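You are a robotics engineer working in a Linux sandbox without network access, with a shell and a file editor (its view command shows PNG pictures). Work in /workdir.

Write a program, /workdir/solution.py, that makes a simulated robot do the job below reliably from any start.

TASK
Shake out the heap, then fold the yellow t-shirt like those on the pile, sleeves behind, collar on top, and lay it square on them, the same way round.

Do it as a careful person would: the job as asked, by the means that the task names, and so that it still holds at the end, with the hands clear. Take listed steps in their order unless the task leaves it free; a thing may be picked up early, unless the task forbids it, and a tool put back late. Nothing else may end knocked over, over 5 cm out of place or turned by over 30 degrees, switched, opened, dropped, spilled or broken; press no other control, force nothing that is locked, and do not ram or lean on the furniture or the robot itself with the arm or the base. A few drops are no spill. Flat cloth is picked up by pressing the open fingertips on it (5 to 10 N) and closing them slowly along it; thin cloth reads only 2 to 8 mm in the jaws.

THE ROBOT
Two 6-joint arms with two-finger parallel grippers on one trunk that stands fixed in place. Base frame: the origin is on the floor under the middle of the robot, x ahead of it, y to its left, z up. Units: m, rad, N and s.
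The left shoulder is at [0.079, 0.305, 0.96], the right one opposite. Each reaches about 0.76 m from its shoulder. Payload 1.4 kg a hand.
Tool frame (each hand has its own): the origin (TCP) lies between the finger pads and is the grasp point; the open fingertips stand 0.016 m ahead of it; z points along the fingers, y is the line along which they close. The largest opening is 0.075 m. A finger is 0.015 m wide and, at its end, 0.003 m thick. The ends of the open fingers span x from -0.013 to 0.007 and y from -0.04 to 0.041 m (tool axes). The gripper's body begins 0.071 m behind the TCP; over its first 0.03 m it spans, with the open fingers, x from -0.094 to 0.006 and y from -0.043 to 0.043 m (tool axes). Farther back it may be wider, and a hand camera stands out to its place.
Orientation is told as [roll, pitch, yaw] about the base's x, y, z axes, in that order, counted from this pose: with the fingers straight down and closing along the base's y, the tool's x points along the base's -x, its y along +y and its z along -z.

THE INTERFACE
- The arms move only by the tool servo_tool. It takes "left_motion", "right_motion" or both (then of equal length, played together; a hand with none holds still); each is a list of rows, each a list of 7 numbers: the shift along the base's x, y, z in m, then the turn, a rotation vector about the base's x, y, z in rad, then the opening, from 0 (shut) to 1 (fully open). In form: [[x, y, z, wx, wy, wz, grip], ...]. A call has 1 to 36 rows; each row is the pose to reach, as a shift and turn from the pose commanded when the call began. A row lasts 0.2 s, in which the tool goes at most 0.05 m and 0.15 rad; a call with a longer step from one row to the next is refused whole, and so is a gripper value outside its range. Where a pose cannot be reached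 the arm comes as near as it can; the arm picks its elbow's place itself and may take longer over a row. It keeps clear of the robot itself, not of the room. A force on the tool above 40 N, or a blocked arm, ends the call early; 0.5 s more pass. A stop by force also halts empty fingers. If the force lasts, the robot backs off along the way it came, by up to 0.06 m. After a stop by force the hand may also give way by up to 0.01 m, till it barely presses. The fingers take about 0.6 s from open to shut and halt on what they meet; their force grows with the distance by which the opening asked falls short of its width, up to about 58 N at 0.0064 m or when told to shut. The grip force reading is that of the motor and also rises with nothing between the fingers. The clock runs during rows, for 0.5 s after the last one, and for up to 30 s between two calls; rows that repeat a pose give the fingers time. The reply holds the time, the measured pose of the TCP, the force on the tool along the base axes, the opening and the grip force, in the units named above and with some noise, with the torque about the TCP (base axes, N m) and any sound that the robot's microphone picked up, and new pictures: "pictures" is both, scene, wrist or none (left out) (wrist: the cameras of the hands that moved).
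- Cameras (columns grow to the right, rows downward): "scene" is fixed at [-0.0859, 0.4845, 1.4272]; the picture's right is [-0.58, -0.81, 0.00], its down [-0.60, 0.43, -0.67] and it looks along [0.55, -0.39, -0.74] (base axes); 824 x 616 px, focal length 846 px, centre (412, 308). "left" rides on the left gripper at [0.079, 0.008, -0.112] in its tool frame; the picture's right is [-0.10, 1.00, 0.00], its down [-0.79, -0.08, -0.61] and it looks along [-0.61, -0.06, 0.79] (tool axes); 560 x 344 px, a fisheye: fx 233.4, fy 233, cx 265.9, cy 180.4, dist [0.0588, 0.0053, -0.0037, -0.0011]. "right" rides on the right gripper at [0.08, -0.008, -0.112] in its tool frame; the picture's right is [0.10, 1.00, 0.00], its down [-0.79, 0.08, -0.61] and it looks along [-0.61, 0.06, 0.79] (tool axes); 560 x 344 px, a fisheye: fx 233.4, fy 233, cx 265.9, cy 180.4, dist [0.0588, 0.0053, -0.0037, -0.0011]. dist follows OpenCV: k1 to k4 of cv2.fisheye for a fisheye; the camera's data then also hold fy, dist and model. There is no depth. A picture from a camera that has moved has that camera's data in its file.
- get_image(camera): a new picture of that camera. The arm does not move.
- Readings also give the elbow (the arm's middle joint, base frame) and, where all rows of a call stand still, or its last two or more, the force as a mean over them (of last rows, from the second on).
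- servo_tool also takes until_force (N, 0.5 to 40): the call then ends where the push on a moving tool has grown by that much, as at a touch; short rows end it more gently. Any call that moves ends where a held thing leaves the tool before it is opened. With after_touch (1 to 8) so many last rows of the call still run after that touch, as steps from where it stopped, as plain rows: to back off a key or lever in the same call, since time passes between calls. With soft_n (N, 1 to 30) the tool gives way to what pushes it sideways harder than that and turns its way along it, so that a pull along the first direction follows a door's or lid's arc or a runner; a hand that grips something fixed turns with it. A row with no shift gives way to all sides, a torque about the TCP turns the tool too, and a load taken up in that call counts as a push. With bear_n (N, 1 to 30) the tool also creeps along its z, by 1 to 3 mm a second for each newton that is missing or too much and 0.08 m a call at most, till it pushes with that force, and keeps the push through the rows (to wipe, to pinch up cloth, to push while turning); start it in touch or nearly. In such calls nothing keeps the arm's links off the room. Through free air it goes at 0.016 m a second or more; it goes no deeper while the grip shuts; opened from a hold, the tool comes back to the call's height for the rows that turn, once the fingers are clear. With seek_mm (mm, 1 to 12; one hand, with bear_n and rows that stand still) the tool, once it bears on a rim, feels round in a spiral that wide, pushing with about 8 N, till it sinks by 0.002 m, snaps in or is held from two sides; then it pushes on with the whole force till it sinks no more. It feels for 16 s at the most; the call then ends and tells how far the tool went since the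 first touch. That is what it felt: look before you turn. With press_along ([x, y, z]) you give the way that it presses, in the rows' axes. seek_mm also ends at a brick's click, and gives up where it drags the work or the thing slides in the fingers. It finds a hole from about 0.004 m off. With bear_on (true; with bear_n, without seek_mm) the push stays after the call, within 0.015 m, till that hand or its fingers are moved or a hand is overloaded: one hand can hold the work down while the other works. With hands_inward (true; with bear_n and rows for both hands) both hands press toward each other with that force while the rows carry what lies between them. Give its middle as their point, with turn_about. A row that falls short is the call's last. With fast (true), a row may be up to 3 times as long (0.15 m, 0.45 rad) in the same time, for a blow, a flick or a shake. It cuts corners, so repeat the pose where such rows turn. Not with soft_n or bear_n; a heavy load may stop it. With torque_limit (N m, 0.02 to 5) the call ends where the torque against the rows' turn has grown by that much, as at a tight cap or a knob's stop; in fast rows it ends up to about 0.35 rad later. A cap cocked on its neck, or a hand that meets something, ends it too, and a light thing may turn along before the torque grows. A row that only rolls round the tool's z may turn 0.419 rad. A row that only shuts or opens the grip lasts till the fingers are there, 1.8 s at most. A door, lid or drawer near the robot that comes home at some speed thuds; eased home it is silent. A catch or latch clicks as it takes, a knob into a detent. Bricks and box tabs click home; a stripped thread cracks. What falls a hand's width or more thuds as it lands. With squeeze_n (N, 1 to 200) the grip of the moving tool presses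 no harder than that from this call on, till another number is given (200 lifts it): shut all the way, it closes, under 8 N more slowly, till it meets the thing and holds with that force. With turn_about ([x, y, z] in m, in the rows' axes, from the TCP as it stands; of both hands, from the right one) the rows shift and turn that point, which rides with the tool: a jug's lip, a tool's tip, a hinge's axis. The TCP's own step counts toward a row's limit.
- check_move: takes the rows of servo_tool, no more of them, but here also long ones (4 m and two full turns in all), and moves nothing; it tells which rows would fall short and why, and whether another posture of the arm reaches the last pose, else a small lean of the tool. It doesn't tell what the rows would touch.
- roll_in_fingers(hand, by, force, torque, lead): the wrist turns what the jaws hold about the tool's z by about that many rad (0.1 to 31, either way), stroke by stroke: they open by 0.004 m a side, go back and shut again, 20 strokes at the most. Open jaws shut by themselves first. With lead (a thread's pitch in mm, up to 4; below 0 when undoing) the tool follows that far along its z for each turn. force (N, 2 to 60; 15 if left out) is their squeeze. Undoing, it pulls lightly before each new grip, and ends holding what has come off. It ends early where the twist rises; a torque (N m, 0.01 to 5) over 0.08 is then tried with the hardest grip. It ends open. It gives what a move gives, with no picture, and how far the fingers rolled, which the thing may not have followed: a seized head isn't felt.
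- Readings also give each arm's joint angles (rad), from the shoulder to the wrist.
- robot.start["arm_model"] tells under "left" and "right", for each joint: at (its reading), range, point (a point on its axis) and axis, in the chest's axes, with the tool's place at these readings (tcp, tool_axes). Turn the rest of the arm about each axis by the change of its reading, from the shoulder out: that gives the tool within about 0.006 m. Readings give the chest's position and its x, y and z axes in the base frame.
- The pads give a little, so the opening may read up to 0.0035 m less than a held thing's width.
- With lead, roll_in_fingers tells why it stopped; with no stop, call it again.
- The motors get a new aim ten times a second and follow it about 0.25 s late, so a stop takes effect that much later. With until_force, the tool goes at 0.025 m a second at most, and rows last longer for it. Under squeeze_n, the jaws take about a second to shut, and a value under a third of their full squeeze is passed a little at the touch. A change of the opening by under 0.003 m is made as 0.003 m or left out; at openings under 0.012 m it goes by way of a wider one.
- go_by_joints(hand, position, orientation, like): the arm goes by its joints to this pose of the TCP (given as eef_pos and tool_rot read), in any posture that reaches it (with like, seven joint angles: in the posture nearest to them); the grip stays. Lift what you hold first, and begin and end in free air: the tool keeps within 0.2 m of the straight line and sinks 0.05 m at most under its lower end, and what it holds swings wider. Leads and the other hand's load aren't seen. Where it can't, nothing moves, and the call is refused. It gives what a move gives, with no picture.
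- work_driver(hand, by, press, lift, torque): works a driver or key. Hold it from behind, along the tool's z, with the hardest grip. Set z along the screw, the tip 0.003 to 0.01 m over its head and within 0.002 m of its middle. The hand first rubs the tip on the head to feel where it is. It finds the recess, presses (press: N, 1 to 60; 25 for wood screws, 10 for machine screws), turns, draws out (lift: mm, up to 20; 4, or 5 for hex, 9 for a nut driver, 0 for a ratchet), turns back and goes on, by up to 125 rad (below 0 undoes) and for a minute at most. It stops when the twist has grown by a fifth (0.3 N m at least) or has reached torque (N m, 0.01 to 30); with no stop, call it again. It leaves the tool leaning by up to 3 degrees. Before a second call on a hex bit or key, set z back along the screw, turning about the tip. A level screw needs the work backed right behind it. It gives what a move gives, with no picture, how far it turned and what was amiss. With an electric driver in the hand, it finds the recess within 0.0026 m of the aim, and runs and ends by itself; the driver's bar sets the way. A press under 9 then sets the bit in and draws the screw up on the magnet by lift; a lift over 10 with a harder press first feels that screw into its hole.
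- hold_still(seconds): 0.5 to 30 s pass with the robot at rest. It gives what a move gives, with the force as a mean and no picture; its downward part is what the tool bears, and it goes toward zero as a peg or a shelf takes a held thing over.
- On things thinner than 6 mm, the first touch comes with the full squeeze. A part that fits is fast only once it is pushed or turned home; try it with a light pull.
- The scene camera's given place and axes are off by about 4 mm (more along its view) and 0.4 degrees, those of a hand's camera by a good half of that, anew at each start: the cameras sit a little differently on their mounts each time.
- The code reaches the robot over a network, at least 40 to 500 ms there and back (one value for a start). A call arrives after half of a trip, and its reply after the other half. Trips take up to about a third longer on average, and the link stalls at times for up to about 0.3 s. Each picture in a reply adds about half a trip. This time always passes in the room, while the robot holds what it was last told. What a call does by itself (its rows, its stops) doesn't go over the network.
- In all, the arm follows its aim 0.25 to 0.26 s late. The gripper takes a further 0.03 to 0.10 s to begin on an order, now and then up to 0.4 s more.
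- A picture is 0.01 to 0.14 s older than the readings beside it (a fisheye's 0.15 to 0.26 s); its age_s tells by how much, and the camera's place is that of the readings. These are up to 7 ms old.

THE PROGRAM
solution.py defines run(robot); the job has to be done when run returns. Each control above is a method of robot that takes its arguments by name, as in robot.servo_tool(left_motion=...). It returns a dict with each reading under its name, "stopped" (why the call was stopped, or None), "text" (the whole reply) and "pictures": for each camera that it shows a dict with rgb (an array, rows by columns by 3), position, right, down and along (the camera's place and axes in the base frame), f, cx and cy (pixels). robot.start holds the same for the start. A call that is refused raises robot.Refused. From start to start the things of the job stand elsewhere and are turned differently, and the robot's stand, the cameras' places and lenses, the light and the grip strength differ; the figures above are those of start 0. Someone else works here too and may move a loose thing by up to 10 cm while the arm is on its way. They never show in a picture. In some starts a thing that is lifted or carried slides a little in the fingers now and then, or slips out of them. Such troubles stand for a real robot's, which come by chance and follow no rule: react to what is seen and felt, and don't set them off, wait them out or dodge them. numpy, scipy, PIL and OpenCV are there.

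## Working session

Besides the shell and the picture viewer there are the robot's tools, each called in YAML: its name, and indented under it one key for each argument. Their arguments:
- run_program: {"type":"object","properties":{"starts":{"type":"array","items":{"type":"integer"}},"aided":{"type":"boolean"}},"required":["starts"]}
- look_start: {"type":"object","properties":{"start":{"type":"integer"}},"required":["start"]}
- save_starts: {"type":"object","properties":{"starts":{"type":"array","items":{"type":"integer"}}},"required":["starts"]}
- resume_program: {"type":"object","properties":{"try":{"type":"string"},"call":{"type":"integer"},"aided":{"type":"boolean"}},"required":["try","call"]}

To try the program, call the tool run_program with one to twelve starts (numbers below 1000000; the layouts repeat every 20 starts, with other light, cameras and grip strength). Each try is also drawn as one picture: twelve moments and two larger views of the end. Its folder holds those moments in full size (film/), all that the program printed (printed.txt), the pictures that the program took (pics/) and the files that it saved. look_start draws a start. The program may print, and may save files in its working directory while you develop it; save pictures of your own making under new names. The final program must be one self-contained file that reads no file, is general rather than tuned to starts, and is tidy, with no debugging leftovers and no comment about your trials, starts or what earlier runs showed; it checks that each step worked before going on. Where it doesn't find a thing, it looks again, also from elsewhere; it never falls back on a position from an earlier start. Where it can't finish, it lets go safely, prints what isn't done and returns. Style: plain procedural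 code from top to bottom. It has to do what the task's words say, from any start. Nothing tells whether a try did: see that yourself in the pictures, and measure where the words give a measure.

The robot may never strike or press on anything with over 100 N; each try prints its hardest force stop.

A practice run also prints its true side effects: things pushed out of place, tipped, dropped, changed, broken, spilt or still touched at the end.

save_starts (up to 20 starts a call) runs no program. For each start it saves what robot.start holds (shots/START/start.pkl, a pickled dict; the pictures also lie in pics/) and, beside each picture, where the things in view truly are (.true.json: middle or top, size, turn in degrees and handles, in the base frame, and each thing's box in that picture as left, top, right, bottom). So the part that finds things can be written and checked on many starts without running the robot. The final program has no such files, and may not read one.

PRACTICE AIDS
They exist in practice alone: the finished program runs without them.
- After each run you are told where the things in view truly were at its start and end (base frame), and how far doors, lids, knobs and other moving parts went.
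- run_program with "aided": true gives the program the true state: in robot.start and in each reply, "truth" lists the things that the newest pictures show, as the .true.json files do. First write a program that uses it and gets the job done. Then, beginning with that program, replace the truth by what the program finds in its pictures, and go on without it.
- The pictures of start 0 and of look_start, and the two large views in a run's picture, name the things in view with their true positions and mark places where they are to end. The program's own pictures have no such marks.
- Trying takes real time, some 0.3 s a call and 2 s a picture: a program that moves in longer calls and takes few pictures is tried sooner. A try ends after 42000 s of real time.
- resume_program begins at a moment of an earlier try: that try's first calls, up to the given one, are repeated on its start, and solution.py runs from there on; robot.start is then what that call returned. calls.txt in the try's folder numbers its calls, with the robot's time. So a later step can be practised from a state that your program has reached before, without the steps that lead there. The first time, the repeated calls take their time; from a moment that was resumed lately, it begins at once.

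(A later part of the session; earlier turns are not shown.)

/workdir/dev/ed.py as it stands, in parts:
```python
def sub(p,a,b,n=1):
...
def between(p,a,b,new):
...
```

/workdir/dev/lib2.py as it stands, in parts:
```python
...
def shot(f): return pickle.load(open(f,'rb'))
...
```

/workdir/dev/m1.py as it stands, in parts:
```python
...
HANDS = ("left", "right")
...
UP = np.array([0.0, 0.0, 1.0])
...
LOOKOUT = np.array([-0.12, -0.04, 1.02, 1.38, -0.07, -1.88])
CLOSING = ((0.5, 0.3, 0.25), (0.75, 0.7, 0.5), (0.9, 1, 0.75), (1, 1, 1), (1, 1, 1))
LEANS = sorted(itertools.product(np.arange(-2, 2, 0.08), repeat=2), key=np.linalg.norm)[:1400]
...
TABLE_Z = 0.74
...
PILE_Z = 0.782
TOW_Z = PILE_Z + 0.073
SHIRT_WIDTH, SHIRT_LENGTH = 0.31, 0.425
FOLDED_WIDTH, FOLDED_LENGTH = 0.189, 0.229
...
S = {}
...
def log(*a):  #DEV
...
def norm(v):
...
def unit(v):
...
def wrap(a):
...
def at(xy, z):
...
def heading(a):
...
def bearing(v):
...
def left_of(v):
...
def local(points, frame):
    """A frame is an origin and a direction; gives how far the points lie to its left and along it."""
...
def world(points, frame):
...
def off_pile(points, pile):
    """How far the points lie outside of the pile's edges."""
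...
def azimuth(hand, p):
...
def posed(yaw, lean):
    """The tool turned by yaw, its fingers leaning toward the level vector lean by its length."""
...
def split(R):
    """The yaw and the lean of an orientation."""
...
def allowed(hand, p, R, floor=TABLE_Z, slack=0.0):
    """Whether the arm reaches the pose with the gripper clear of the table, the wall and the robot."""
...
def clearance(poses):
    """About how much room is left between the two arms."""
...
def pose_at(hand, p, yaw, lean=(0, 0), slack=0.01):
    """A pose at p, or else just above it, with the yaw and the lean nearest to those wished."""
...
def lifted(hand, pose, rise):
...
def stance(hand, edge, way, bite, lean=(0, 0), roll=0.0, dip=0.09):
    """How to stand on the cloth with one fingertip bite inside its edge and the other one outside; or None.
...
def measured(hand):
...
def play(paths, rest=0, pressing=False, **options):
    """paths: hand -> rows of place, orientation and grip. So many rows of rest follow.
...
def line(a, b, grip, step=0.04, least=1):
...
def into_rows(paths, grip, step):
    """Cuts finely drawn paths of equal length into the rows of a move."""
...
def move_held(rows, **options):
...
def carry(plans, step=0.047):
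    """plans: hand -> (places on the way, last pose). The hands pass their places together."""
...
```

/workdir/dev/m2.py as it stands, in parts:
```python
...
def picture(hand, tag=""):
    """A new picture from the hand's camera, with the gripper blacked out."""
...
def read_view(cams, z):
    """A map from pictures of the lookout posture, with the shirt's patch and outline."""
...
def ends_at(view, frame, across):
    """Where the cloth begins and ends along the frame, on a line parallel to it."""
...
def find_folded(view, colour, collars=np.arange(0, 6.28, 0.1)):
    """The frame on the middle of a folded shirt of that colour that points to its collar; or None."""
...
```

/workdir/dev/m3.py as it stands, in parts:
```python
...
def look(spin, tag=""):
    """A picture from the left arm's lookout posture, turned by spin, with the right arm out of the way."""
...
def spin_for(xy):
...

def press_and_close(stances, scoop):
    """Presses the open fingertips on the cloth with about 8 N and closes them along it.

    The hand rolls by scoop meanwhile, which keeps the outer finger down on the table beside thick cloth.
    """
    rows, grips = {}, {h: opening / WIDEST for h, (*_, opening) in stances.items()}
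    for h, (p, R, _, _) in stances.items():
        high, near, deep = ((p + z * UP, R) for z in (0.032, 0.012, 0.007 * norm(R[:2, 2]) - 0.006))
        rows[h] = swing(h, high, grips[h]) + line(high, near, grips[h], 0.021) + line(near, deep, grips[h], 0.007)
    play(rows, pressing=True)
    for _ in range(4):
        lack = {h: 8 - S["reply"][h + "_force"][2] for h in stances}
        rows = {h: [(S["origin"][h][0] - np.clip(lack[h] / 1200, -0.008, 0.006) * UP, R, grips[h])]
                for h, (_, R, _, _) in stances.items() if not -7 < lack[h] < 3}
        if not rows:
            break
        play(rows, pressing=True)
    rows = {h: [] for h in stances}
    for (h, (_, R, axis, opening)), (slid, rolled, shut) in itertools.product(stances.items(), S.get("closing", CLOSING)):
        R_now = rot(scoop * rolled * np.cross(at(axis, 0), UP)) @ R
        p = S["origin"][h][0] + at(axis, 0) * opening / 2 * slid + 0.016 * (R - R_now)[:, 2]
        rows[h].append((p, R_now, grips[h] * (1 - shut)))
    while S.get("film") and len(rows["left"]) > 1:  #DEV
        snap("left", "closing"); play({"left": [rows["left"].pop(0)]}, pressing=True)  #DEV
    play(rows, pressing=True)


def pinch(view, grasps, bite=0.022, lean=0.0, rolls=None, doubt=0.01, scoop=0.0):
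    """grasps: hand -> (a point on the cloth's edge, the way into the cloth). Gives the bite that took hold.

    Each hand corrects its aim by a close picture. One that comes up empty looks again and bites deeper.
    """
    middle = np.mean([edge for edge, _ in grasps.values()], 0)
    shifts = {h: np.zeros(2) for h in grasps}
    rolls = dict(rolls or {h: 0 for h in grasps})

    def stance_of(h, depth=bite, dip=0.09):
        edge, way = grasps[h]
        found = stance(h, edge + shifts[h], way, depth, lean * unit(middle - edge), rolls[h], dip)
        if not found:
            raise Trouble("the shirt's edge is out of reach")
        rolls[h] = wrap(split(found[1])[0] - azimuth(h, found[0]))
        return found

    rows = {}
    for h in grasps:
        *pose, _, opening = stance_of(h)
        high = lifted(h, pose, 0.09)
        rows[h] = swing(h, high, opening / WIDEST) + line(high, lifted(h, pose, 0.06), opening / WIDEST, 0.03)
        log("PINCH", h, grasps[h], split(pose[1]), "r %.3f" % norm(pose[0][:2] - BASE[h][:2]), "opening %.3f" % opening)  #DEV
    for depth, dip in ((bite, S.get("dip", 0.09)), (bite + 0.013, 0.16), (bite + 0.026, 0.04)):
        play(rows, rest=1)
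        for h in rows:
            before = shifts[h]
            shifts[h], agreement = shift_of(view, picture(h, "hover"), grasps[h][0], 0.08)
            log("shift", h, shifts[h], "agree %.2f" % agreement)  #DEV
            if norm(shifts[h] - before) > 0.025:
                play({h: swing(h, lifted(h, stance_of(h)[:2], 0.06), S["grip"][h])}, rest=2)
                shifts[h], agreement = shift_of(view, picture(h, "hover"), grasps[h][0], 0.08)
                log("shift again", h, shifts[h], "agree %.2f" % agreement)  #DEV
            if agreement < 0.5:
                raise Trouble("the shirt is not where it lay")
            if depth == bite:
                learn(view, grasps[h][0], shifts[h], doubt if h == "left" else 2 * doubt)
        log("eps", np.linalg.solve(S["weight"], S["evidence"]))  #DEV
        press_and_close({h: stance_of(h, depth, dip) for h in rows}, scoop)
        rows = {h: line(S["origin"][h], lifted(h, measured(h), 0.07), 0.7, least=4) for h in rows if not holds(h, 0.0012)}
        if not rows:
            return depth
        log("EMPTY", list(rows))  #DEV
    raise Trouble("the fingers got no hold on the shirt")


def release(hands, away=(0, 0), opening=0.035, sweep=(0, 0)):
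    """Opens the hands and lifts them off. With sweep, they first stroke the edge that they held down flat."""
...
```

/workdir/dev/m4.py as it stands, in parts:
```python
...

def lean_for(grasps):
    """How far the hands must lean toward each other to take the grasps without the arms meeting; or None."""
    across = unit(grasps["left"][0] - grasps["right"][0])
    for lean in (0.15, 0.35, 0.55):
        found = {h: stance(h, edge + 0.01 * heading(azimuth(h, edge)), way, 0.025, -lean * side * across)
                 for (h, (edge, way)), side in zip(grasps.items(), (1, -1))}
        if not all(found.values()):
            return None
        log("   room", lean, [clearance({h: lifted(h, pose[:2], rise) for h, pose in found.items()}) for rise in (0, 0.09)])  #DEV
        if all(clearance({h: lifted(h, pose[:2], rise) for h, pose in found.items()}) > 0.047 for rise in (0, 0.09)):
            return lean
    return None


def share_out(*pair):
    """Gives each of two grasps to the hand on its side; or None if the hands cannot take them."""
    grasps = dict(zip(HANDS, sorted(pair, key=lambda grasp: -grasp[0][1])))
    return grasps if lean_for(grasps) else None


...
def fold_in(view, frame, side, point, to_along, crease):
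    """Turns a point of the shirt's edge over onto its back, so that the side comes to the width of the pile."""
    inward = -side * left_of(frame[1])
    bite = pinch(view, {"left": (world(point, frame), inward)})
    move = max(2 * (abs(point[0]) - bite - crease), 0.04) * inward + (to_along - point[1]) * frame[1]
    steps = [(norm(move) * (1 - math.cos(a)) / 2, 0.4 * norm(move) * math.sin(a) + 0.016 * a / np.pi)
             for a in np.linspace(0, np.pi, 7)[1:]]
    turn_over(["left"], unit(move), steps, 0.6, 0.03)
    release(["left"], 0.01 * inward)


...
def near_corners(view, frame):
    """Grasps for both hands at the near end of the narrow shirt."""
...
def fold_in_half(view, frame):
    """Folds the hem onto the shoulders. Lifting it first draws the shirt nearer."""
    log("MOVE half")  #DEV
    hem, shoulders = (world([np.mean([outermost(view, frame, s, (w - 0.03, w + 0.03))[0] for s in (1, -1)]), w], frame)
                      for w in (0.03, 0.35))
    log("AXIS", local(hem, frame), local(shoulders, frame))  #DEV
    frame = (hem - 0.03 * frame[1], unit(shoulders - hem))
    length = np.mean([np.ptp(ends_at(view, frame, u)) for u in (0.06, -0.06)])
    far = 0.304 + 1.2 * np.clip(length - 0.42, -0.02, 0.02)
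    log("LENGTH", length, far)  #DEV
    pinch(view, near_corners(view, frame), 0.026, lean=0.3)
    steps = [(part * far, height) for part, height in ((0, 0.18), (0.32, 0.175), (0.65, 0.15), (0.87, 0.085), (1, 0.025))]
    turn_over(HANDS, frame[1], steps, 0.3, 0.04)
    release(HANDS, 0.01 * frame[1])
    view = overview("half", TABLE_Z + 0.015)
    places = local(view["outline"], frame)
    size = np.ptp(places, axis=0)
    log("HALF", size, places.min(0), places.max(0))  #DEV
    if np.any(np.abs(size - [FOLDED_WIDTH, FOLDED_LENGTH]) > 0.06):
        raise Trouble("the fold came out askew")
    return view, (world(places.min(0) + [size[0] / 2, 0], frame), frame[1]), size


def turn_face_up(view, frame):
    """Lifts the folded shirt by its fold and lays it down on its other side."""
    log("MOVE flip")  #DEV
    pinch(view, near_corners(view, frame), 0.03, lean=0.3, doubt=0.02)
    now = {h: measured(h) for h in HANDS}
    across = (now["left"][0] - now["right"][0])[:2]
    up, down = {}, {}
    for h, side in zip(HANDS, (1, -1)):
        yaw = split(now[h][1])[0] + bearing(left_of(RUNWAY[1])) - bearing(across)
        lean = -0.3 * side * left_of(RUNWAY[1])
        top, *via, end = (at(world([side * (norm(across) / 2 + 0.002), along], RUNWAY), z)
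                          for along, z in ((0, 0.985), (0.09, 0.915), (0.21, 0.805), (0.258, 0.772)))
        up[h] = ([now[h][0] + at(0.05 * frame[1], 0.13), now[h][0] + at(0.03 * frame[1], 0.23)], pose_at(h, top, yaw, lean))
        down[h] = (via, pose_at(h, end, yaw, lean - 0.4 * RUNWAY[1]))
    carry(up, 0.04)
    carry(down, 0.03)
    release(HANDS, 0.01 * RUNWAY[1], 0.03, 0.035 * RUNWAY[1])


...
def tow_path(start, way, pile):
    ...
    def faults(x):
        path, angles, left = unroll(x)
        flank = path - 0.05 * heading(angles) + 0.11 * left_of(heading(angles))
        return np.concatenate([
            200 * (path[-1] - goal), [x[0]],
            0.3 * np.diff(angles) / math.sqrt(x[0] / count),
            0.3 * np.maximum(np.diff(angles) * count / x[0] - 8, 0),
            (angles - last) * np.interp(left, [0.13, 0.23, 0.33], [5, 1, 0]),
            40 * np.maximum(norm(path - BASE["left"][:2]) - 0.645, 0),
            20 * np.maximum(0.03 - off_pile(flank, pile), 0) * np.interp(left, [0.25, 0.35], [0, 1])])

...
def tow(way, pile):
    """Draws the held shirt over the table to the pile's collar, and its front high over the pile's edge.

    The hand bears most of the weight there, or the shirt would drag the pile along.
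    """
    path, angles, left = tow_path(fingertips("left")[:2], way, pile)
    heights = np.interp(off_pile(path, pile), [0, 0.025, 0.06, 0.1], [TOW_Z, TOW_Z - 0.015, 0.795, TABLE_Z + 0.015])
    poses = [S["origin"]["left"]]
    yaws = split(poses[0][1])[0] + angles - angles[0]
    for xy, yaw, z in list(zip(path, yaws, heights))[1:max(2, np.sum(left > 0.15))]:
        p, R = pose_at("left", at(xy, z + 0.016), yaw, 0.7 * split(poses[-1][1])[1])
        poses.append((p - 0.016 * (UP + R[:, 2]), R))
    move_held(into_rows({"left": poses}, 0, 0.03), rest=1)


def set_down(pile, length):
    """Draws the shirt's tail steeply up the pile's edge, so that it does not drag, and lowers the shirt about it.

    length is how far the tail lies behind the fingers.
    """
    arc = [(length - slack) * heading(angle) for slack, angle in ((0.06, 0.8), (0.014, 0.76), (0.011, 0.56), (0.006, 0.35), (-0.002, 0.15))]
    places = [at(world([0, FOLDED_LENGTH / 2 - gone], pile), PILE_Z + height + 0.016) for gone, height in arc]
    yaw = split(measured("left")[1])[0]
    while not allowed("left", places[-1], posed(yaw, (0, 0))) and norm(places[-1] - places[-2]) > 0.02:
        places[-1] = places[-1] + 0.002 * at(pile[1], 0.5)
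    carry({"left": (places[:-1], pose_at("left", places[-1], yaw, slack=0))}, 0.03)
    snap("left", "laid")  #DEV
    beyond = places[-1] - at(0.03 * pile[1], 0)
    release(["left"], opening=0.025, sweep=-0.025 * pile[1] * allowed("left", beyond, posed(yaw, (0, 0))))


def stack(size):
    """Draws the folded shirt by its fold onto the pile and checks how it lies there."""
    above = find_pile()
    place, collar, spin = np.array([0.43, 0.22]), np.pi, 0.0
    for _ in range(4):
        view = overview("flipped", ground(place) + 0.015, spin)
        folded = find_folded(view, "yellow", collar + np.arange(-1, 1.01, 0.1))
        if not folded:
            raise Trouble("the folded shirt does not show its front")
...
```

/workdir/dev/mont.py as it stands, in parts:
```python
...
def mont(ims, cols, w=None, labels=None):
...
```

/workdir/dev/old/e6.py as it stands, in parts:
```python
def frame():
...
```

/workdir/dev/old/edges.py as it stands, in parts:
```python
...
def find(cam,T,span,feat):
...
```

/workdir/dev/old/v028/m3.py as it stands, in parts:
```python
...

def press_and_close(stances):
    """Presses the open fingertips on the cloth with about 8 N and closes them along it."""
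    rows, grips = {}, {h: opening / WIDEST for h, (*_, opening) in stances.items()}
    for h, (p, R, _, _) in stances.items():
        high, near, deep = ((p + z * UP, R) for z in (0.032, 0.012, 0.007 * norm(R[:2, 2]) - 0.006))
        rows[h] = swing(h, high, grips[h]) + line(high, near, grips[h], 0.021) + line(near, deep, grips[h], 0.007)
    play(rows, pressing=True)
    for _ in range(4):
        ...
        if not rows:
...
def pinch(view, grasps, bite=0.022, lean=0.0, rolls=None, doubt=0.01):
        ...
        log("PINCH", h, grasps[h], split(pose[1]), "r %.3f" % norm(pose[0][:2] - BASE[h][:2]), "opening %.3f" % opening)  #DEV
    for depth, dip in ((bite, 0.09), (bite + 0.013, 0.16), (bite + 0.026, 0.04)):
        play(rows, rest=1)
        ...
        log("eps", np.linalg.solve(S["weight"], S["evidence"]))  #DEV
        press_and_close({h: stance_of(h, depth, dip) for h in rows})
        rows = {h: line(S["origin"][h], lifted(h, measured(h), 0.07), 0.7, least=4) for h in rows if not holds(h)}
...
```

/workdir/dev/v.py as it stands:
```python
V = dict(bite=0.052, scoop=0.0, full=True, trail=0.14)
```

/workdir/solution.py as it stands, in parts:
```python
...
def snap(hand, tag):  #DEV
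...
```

```bash
cd /workdir/dev; mkdir -p old/v034; cp m1.py m2.py m3.py m4.py x_pinch.py old/v034/
python3 - <<'EOF'
from ed import *
sub('m1','CLOSING = ((0.5, 0.3, 0.25), (0.75, 0.7, 0.5), (0.9, 1, 0.75), (1, 1, 1), (1, 1, 1))','CLOSING = ((0.5, 0.25), (0.75, 0.5), (0.9, 0.75), (1, 1), (1, 1))')
sub('m1','TOW_Z = PILE_Z + 0.073\n','TOW_Z, TOW_LEAN = PILE_Z + 0.073, 0.4\n')
between('m3','def press_and_close','    rows, grips','''def press_and_close(stances):
    """Presses the open fingertips on the cloth with about 8 N and closes them along it, the inner one standing still."""
''')
between('m3','    rows = {h: [] for h in stances}\n    for (h, (_, R, axis','def pinch','''    play({h: [(S["origin"][h][0] + at(axis, 0) * opening / 2 * slid, R, grips[h] * (1 - shut)) for slid, shut in CLOSING]
          for h, (_, R, axis, opening) in stances.items()}, pressing=True)


def inward(grasps, lean):
    """Leans of that size that point the two hands toward each other."""
    across = unit(grasps["left"][0] - grasps["right"][0])
    return {"left": -lean * across, "right": lean * across}


''')
sub('m3','def pinch(view, grasps, bite=0.022, lean=0.0, rolls=None, doubt=0.01, scoop=0.0):','def pinch(view, grasps, bite=0.022, leans=None, rolls=None, doubt=0.01):')
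sub('m3','    middle = np.mean([edge for edge, _ in grasps.values()], 0)\n','')
sub('m3','lean * unit(middle - edge), rolls[h], dip)','leans[h] if leans else (0, 0), rolls[h], dip)')
sub('m3','(bite, S.get("dip", 0.09))','(bite, 0.09)')
sub('m3','for h in rows}, scoop)','for h in rows})')
between('m4','def lean_for','def share_out','''def leans_for(grasps):
    """How the hands must lean toward each other to take the grasps without the arms meeting; or None."""
    for leans in (inward(grasps, lean) for lean in (0.15, 0.35, 0.55)):
        found = {h: stance(h, edge + 0.01 * heading(azimuth(h, edge)), way, 0.025, leans[h]) for h, (edge, way) in grasps.items()}
        if not all(found.values()):
            return None
        log("   room", leans, [clearance({h: lifted(h, pose[:2], rise) for h, pose in found.items()}) for rise in (0, 0.09)])  #DEV
        if all(clearance({h: lifted(h, pose[:2], rise) for h, pose in found.items()}) > 0.047 for rise in (0, 0.09)):
            return leans
    return None


''')
sub('m4','lean_for(','leans_for(',0)
sub('m4','    pinch(view, near_corners(view, frame), 0.026, lean=0.3)\n','    corners = near_corners(view, frame)\n    pinch(view, corners, 0.026, inward(corners, 0.3))\n')
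sub('m4','    pinch(view, near_corners(view, frame), 0.03, lean=0.3, doubt=0.02)\n','    corners = near_corners(view, frame)\n    pinch(view, corners, 0.03, inward(corners, 0.3), doubt=0.02)\n')
sub('m4','''    inward = -side * left_of(frame[1])
    bite = pinch(view, {"left": (world(point, frame), inward)})
    move = max(2 * (abs(point[0]) - bite - crease), 0.04) * inward + (to_along - point[1]) * frame[1]''','''    way = -side * left_of(frame[1])
    bite = pinch(view, {"left": (world(point, frame), way)})
    move = max(2 * (abs(point[0]) - bite - crease), 0.04) * way + (to_along - point[1]) * frame[1]''')
sub('m4','release(["left"], 0.01 * inward)','release(["left"], 0.01 * way)')
sub('m4','[0.13, 0.23, 0.33]','S.get("knots", [0.11, 0.21, 0.31])')
sub('m4','- 0.645, 0)','- S.get("reach", 0.625), 0)')
between('m4','    heights = np.interp(off_pile','def set_down','''    heights = np.interp(off_pile(path, pile), [0, 0.025, 0.06, 0.1], [TOW_Z, TOW_Z - 0.015, 0.795, TABLE_Z + S.get("low", 0.02)])
    poses, extra = [S["origin"]["left"]], np.zeros(2)
    yaws = split(poses[0][1])[0] + angles - angles[0]
    leans = -TOW_LEAN * left_of(heading(angles))
    for xy, yaw, lean, z in list(zip(path, yaws, leans, heights))[1:max(2, np.sum(left > 0.15))]:
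        p, R = pose_at("left", at(xy, z + 0.016), yaw, lean + 0.7 * extra)
        poses.append((p - 0.016 * (UP + R[:, 2]), R))
        extra = split(R)[1] - lean
    move_held(into_rows({"left": poses}, 0, 0.03), rest=1)


''')
between('m4','    places = [at(world([0, FOLDED_LENGTH / 2 - gone]','def stack','''    yaw, lean = split(measured("left")[1])[0], TOW_LEAN * left_of(pile[1])
    R = posed(yaw, lean)
    places = [at(world([0, FOLDED_LENGTH / 2 - gone], pile), PILE_Z + height) - 0.016 * R[:, 2] for gone, height in arc]
    while not allowed("left", places[-1], R) and norm(places[-1] - places[-2]) > 0.02:
        places[-1] = places[-1] + 0.002 * at(pile[1], 0.5)
    carry({"left": (places[:-1], pose_at("left", places[-1], yaw, lean, slack=0))}, 0.03)
    snap("left", "laid")  #DEV
    release(["left"], opening=0.025, sweep=-0.025 * pile[1] * allowed("left", places[-1] - at(0.03 * pile[1], 0), R))


''')
EOF
cat > x_pinch.py <<'EOF'


def run(robot):
    global TOW_LEAN
    S.update(robot=robot, reply=robot.start, grip={h: 0.1 for h in HANDS}, weight=np.eye(3) / 0.01 ** 2,
             pile=(np.array([0.067, 0.587]), unit([0.684, 0.729])))
    S["evidence"] = S["weight"] @ [0.018, -0.009, 0.019]
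    S["origin"] = {h: measured(h) for h in HANDS}
    view = read_view([picture("left", "flipped")], TABLE_Z + 0.015)
    S.update(V)
    TOW_LEAN = V.get("lean", 0.4)
    folded = find_folded(view, "yellow", np.pi + np.arange(-1, 1.01, 0.1))
    length = np.ptp(local(view["outline"], folded)[:, 1])
    edge = world([V.get("u", 0), ends_at(view, folded, 0)[0] + V.get("inset", 0)], folded)
    roll = wrap(bearing(folded[1]) + np.pi / 2 - azimuth("left", edge))
    bite = pinch(view, {"left": (edge, folded[1])}, V["bite"], {"left": TOW_LEAN * left_of(folded[1])}, {"left": roll}, doubt=0.02)
    snap("left", "pinched"); snap("scene", "pinched")
    if V.get("full"):
        tow(-folded[1], S["pile"])
        snap("left", "towing"); snap("scene", "towing")
        set_down(S["pile"], (FOLDED_LENGTH + length) / 2 + 0.011 - bite - V.get("inset", 0))
        snap("left", "released")
        look(spin_for(S["pile"][0]), "flipped")
    else:
        p, R = measured("left")
        for z, back in ((0.09, 0.02),):
            play({"left": line(S["origin"]["left"], pose_at("left", p + at(-back * folded[1], z), *split(R)), 0, 0.03)})
            snap("left", "lifted"); snap("scene", "lifted")
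    print([l[l.find("open"):][:11] for l in open("log.txt") if " open " in l])
EOF
echo 'V = dict(bite=0.052, full=True, trail=0.13, lean=0.4)' > v.py; ./mk.sh x_pinch v; cat fake2.py; python3 -c "import ast;ast.parse(open('/workdir/solution.py').read())"
```

```text
"""A robot that only checks row limits, reach and how near the arms come."""
import sys; sys.path.insert(0,'/workdir/dev')
from lib2 import *
from scipy.spatial.transform import Rotation as Rt
def skeleton(m,h,p,R):
    q=m.inverse(h,p,R); out=m.at(m.heading(q[0]),0); w=lambda a:np.sin(a)*out+np.cos(a)*m.UP
    a=m.BASE[h]+0.02*out; b=a+0.264*w(q[1]); c=b+0.2522*w(q[1]+q[2]-0.24); d=p-R@m.TOOL; e=p+R@[-0.044,0,-0.08]
    return np.vstack([np.linspace(u,v,8) for u,v in ((a,b),(b,c),(c,d),(d,e),(e,p))]+[p+m.HULL@R.T])
class Fake:
    class Refused(Exception): pass
    def __init__(s,m,sid=10):
        s.m=m; s.start=pickle.load(open(f'/workdir/shots/{sid}/start.pkl','rb')); s.r=dict(s.start); s.r['stopped']=None; s.r['text']=''; s.cam=None; s.verbose=True
        s.pose={h:(np.array(s.r[h+'_eef_pos']),Rt.from_euler('xyz',s.r[h+'_tool_rot']).as_matrix()@m.DOWN) for h in m.HANDS}
    def servo_tool(s,fast=False,**k):
        m=s.m; hs=[h for h in m.HANDS if h+'_motion' in k]; n=len(k[hs[0]+'_motion']); assert n<=36
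        p0=dict(s.pose); near=1; notes=set()
        for i in range(n):
            for h in hs:
                r=k[h+'_motion'][i]; p=p0[h][0]+r[:3]; R=m.rot(r[3:6])@p0[h][1]; f=3 if fast else 1
                assert 0<=r[6]<=1
                assert np.linalg.norm(p-s.pose[h][0])<=0.05*f,('step',p,s.pose[h][0]); assert np.linalg.norm(m.rotvec(R@s.pose[h][1].T))<=0.15*f,'turn'
                q=m.inverse(h,p,R)
                if np.any(q<m.LOW-0.025) or np.any(q>m.HIGH+0.025) or q[2]<0.25: notes.add('OUT %s %s %s'%(h,p.round(2),q.round(2)))
                if m.room(p,R)<0.004: notes.add('ROOM %s %.3f'%(h,m.room(p,R)))
                if p[2]<0.74: notes.add('LOW '+h)
                s.pose[h]=(p,R); s.r[h+'_opening']=max(0.004,r[6]*0.075)
            near=min(near,m.clearance(s.pose))
        for h in hs:
            p,R=s.pose[h]; s.r[h+'_force']=[0,0,8.]; s.r[h+'_eef_pos']=list(p); s.r[h+'_tool_rot']=list(Rt.from_matrix(R@m.DOWN).as_euler('xyz'))
        s.r['t']+=0.2*n+0.7
        if s.verbose or notes or near<0.02: print('  t=%.1f n=%d'%(s.r['t'],n),*['%s %s y%.1f l%s'%(h[0],s.pose[h][0].round(3),m.split(s.pose[h][1])[0],m.split(s.pose[h][1])[1].round(1)) for h in hs],'near %.3f'%near,list(notes)[:2] or '')
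        return dict(s.r)
    def get_image(s,camera): return dict(pictures={camera:s.start['pictures'][camera]})
def setup(verbose=True):
    m=load('m1','m2','m3','m4',quiet=True); m.snap=lambda *a:None
    m.shift_of=lambda *a:(np.zeros(2),1)
    return m
def view_of(m,f,z=0.744,eps=None):
    old=dict(m.S); cam=cam_of(m,shot(glob.glob('/workdir/runs/'+f)[0])); v=m.read_view([cam],z); m.S.update(old); return v
def begin(m,verbose=True):
    r=Fake(m); r.verbose=verbose
    m.S.update(robot=r,reply=r.r,grip={h:1. for h in m.HANDS},pile=None,weight=np.eye(3)*400,evidence=np.zeros(3),limit=1e9)
    m.S['origin']={h:m.measured(h) for h in m.HANDS}
    return r
Fake.hold_still=lambda s,seconds:dict(s.r)
```

resume_program:
  try: "028_start40"
  call: 129
  aided: true

```text
start 40: the program ran to its end; ended at 325 s after 17 calls; force stops 0; side effects: none; picture: runs/035_start40/film.png
truly, at the start (base frame, m): yellow t-shirt middle [0.317, 0.342, 0.767], its own corners (two of the hem, then the upper outer ends) [[0.336, 0.289, 0.742], [0.386, 0.355, 0.742], [0.398, 0.397, 0.741], [0.277, 0.26, 0.741]], the middle of its top edge [0.285, 0.442, 0.749], 20% lying open; folded white t-shirt middle [0.078, 0.584, 0.771], turned -43.0 degrees; folded blue t-shirt middle [0.082, 0.595, 0.75], turned -46.0 degrees
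truly, at the end (base frame, m): yellow t-shirt middle [0.068, 0.579, 0.799], its own corners (two of the hem, then the upper outer ends) [[0.106, 0.684, 0.794], [0.2, 0.588, 0.784], [0.114, 0.572, 0.786], [0.083, 0.614, 0.79]], the middle of its top edge [0.143, 0.649, 0.797], 27% lying open
['open 0.0704', 'open 0.0704', 'open 0.0067', 'open 0.006 ', 'open 0.006 ', 'open 0.006 ', 'open 0.0248', 'open 0.0078', 'open 0.0069']
```

```bash
cd /workdir; cat runs/035_start40/log.txt | cut -c1-230; python3 dev/res.py runs/034_start40 runs/035_start40
```

```text
SNAP 1 flipped left [[0.358, 0.153, 0.754], [0.396, 0.309, 0.742], [0.416, 0.263, 0.749], [0.414, 0.195, 0.745]] [0.34, 0.211, 0.742] 0.31 0.774
FOLDED yellow (array([0.44 , 0.216]), array([-0.993, -0.117])) score 0.80 print [-0.004 -0.025] 0.003012
PINCH left (array([0.551, 0.229]), array([-0.993, -0.117])) (-1.4341478447826996, array([-0.035, -0.428])) r 0.480 opening 0.070
  t=303.4 (11s) left to [0.535 0.229 0.817] y-1.4 [-0.  -0.4] err [-0.003 -0.     0.002] [-0.    -0.002  0.006] F [4.2, -1.2, 0.7] open 0.0704   
shift left [-0.006 -0.   ] agree 0.98
eps [ 0.018 -0.008  0.019]
  t=305.5 (17s) left to [0.529 0.229 0.754] y-1.4 [-0.  -0.4] err [-0.     0.     0.002] [-0.003  0.001  0.006] F [2.6, -1.0, 6.2] open 0.0704   
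  t=307.1 (22s) left to [0.494 0.225 0.754] y-1.4 [-0.  -0.4] err [ 0.009 -0.002  0.003] [-0.022 -0.036 -0.003] F [5.9, 1.5, 5.2] open 0.0067   
SNAP 3 pinched left [[0.361, 0.155, 0.754], [0.399, 0.308, 0.742], [0.419, 0.262, 0.748], [0.418, 0.196, 0.745]] [0.345, 0.211, 0.742] 0.29 0.777
SNAP 4 pinched scene [[0.361, 0.155, 0.754], [0.399, 0.308, 0.742], [0.419, 0.262, 0.748], [0.418, 0.196, 0.745]] [0.345, 0.211, 0.742] 0.29 0.777
  t=315.2 (121s) left to [0.159 0.733 0.815] y2.0 [-0.2  0.4] err [ 0.001  0.    -0.001] [ 0.011 -0.002 -0.008] F [2.6, 6.4, -2.6] open 0.006   
  t=317.0 (23s) left to [0.107 0.619 0.87 ] y2.4 [-0.3  0.3] err [ 0.001  0.001 -0.001] [ 0.005 -0.001 -0.013] F [2.0, 5.1, -1.0] open 0.006   
    folded white t-shirt [0.078, 0.584, 0.771] -43.0 0
    folded blue t-shirt [0.082, 0.595, 0.75] -46.0 0
SNAP 5 towing left [[0.157, 0.759, 0.752], [0.232, 0.639, 0.742], [0.183, 0.653, 0.779], [0.15, 0.695, 0.778]] [0.204, 0.726, 0.752] 0.22 0.876
    folded white t-shirt [0.078, 0.584, 0.771] -43.0 0
    folded blue t-shirt [0.082, 0.595, 0.75] -46.0 0
SNAP 6 towing scene [[0.157, 0.759, 0.752], [0.232, 0.639, 0.742], [0.183, 0.653, 0.779], [0.15, 0.695, 0.778]] [0.204, 0.726, 0.752] 0.22 0.876
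  t=319.4 (33s) left to [0.022 0.53  0.825] y2.4 [-0.3  0.3] err [ 0. -0. -0.] [ 0.005 -0.002  0.007] F [-1.0, -3.8, 1.1] open 0.006   
    folded white t-shirt [0.078, 0.584, 0.771] -43.0 0
    folded blue t-shirt [0.082, 0.595, 0.75] -46.0 0
SNAP 7 laid left [[0.106, 0.683, 0.796], [0.2, 0.588, 0.784], [0.114, 0.572, 0.786], [0.083, 0.613, 0.79]] [0.143, 0.647, 0.8] 0.26 0.833
  t=322.1 (33s) left to [0.016 0.5   0.948] y2.4 [-0.3  0.3] err [-0.002 -0.     0.001] [-0.007  0.005  0.01 ] F [0.3, 0.0, -3.4] open 0.0248   
    folded white t-shirt [0.078, 0.584, 0.771] -43.0 0
    folded blue t-shirt [0.082, 0.595, 0.75] -46.0 0
SNAP 8 released left [[0.106, 0.684, 0.794], [0.2, 0.588, 0.784], [0.114, 0.572, 0.786], [0.083, 0.614, 0.79]] [0.143, 0.649, 0.797] 0.27 0.835
  t=325.2 (4s) left to [0.076 0.66  1.251] y-2.8 [-0.   0.8] err [0.001 0.    0.001] [0.007 0.011 0.   ] F [-0.5, -3.1, -5.6] open 0.0078   
  t=325.2 (4s) right to [ 0.38 -0.23  0.98] y0.3 [0. 0.] err [ 0.    -0.001  0.001] [-0.001 -0.002 -0.003] F [-5.3, 0.0, -2.5] open 0.0069   
SNAP 9 flipped left [[0.106, 0.684, 0.794], [0.2, 0.588, 0.784], [0.114, 0.572, 0.786], [0.083, 0.614, 0.79]] [0.143, 0.649, 0.797] 0.27 0.835
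```

View /workdir/view/a.png

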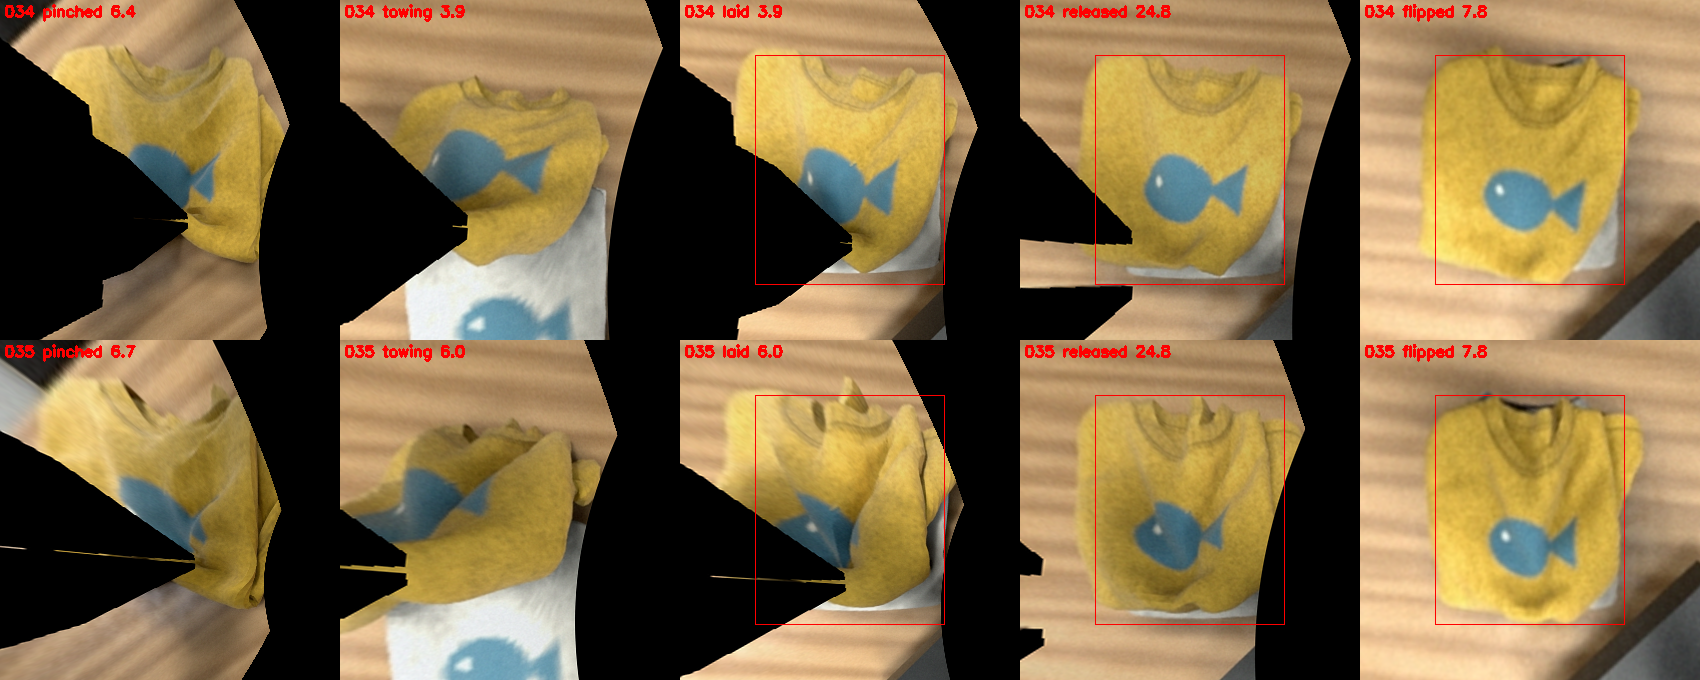

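View /workdir/runs/035_start40/film.png

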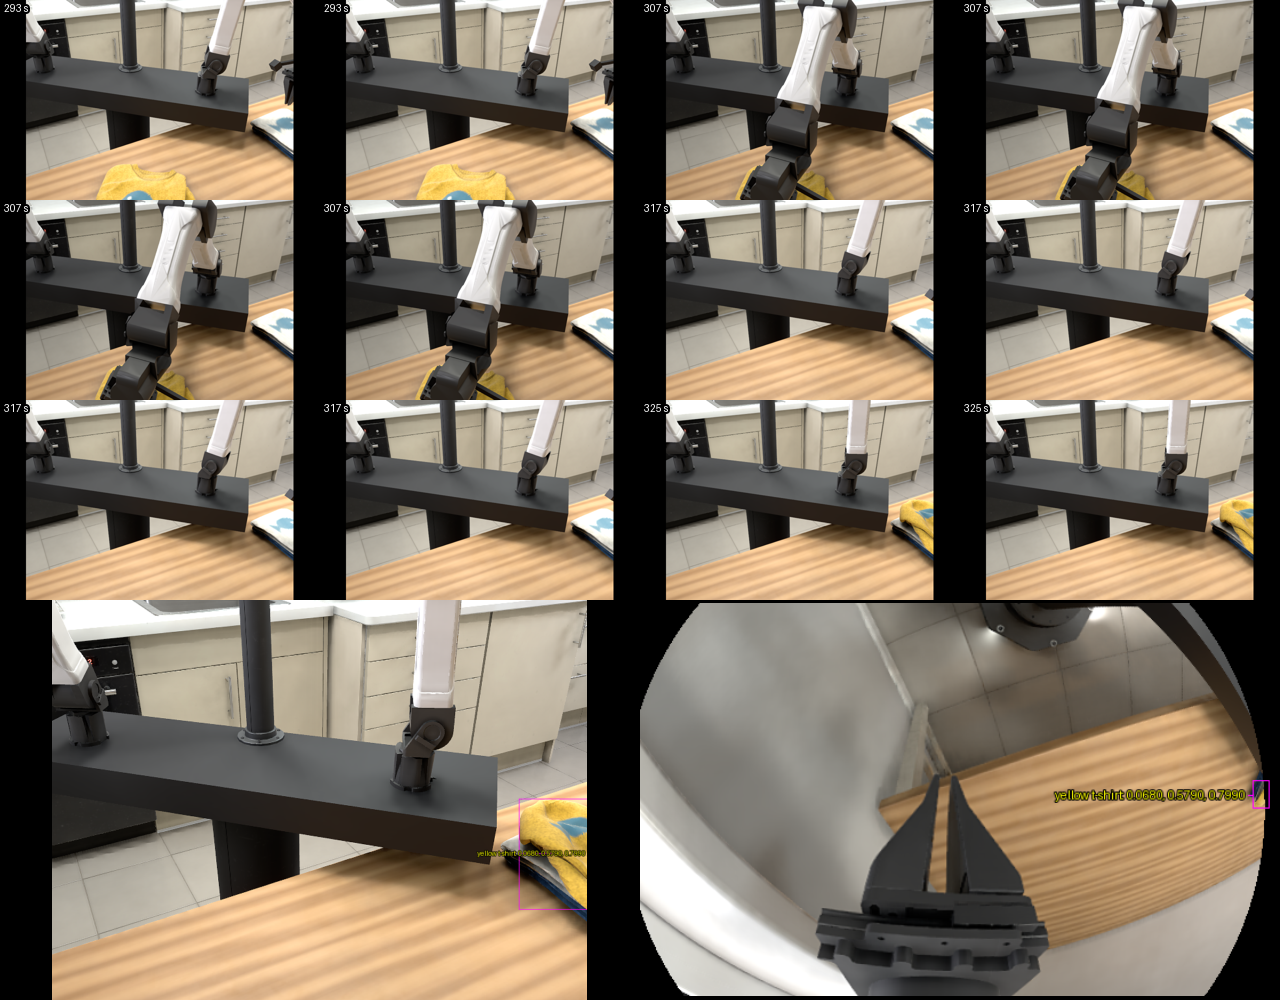

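```bash
cd /workdir; for r in runs/028* runs/03[0-5]*; do echo $r $(grep "SNAP.*flipped" $r/log.txt | awk '{print $NF}'); done; ls runs/035_start40 runs/035_start40/film; python3 dev/jaws.py 4 runs/035_start40
```

```text
runs/028_start25 0.777 0.82
runs/028_start28 0.776 0.827
runs/028_start29
runs/028_start32 0.788 0.831
runs/028_start33 0.78 0.826
runs/028_start35
runs/028_start36 0.795 0.857
runs/028_start38
runs/028_start40 0.774 0.838
runs/028_start41 0.783 0.83
runs/028_start42 0.781 0.824
runs/028_start43 0.78 0.828
runs/030_start41
runs/031_start40 0.774
runs/032_start40 0.774
runs/033_start40 0.774
runs/034_start40 0.774 0.836
runs/035_start40 0.774 0.835
runs/035_start40:
calls.txt
film
film.png
log.txt
pics
printed.txt
shot_001_297_left_flipped.pkl
shot_002_303_left_hover.pkl
shot_003_307_left_pinched.pkl
shot_004_307_scene_pinched.pkl
shot_005_317_left_towing.pkl
shot_006_317_scene_towing.pkl
shot_007_319_left_laid.pkl
shot_008_322_left_released.pkl
shot_009_325_left_flipped.pkl
solution.py

runs/035_start40/film:
00_293s.png
01_293s.png
02_307s.png
03_307s.png
04_307s.png
05_307s.png
06_317s.png
07_317s.png
08_317s.png
09_317s.png
10_325s.png
11_325s.png
```

```bash
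cd /workdir; cat > /tmp/t16.py <<'EOF'
import sys; sys.path.insert(0,'/workdir/dev')
from lib2 import *
ims=[];names=[]
for r in sys.argv[1:]:
    for f in sorted(glob.glob(r+'/shot_*.pkl')):
        d=shot(f)
        if d['hand']=='left' and d['tag'] in('pinched','laid','released','patted'):
            im=cv2.resize(d['cam']['rgb'][:,60:500,::-1],None,fx=1.3,fy=1.3,interpolation=cv2.INTER_CUBIC); ims.append(im); names.append(r[5:8]+' '+d['tag'])
    im=cv2.imread(sorted(glob.glob(r+'/film/*.png'))[-1]); print(im.shape)
    h,w=im.shape[:2]; ims.append(cv2.resize(im[int(h*.4):int(h*.85),int(w*.66):],(572,447),interpolation=cv2.INTER_CUBIC)); names.append('film')
cv2.imwrite('/workdir/view/a.png',mont(ims,4,None,names))
EOF
python3 /tmp/t16.py runs/034_start40 runs/035_start40
```

```text
(400, 640, 3)
(400, 640, 3)
```

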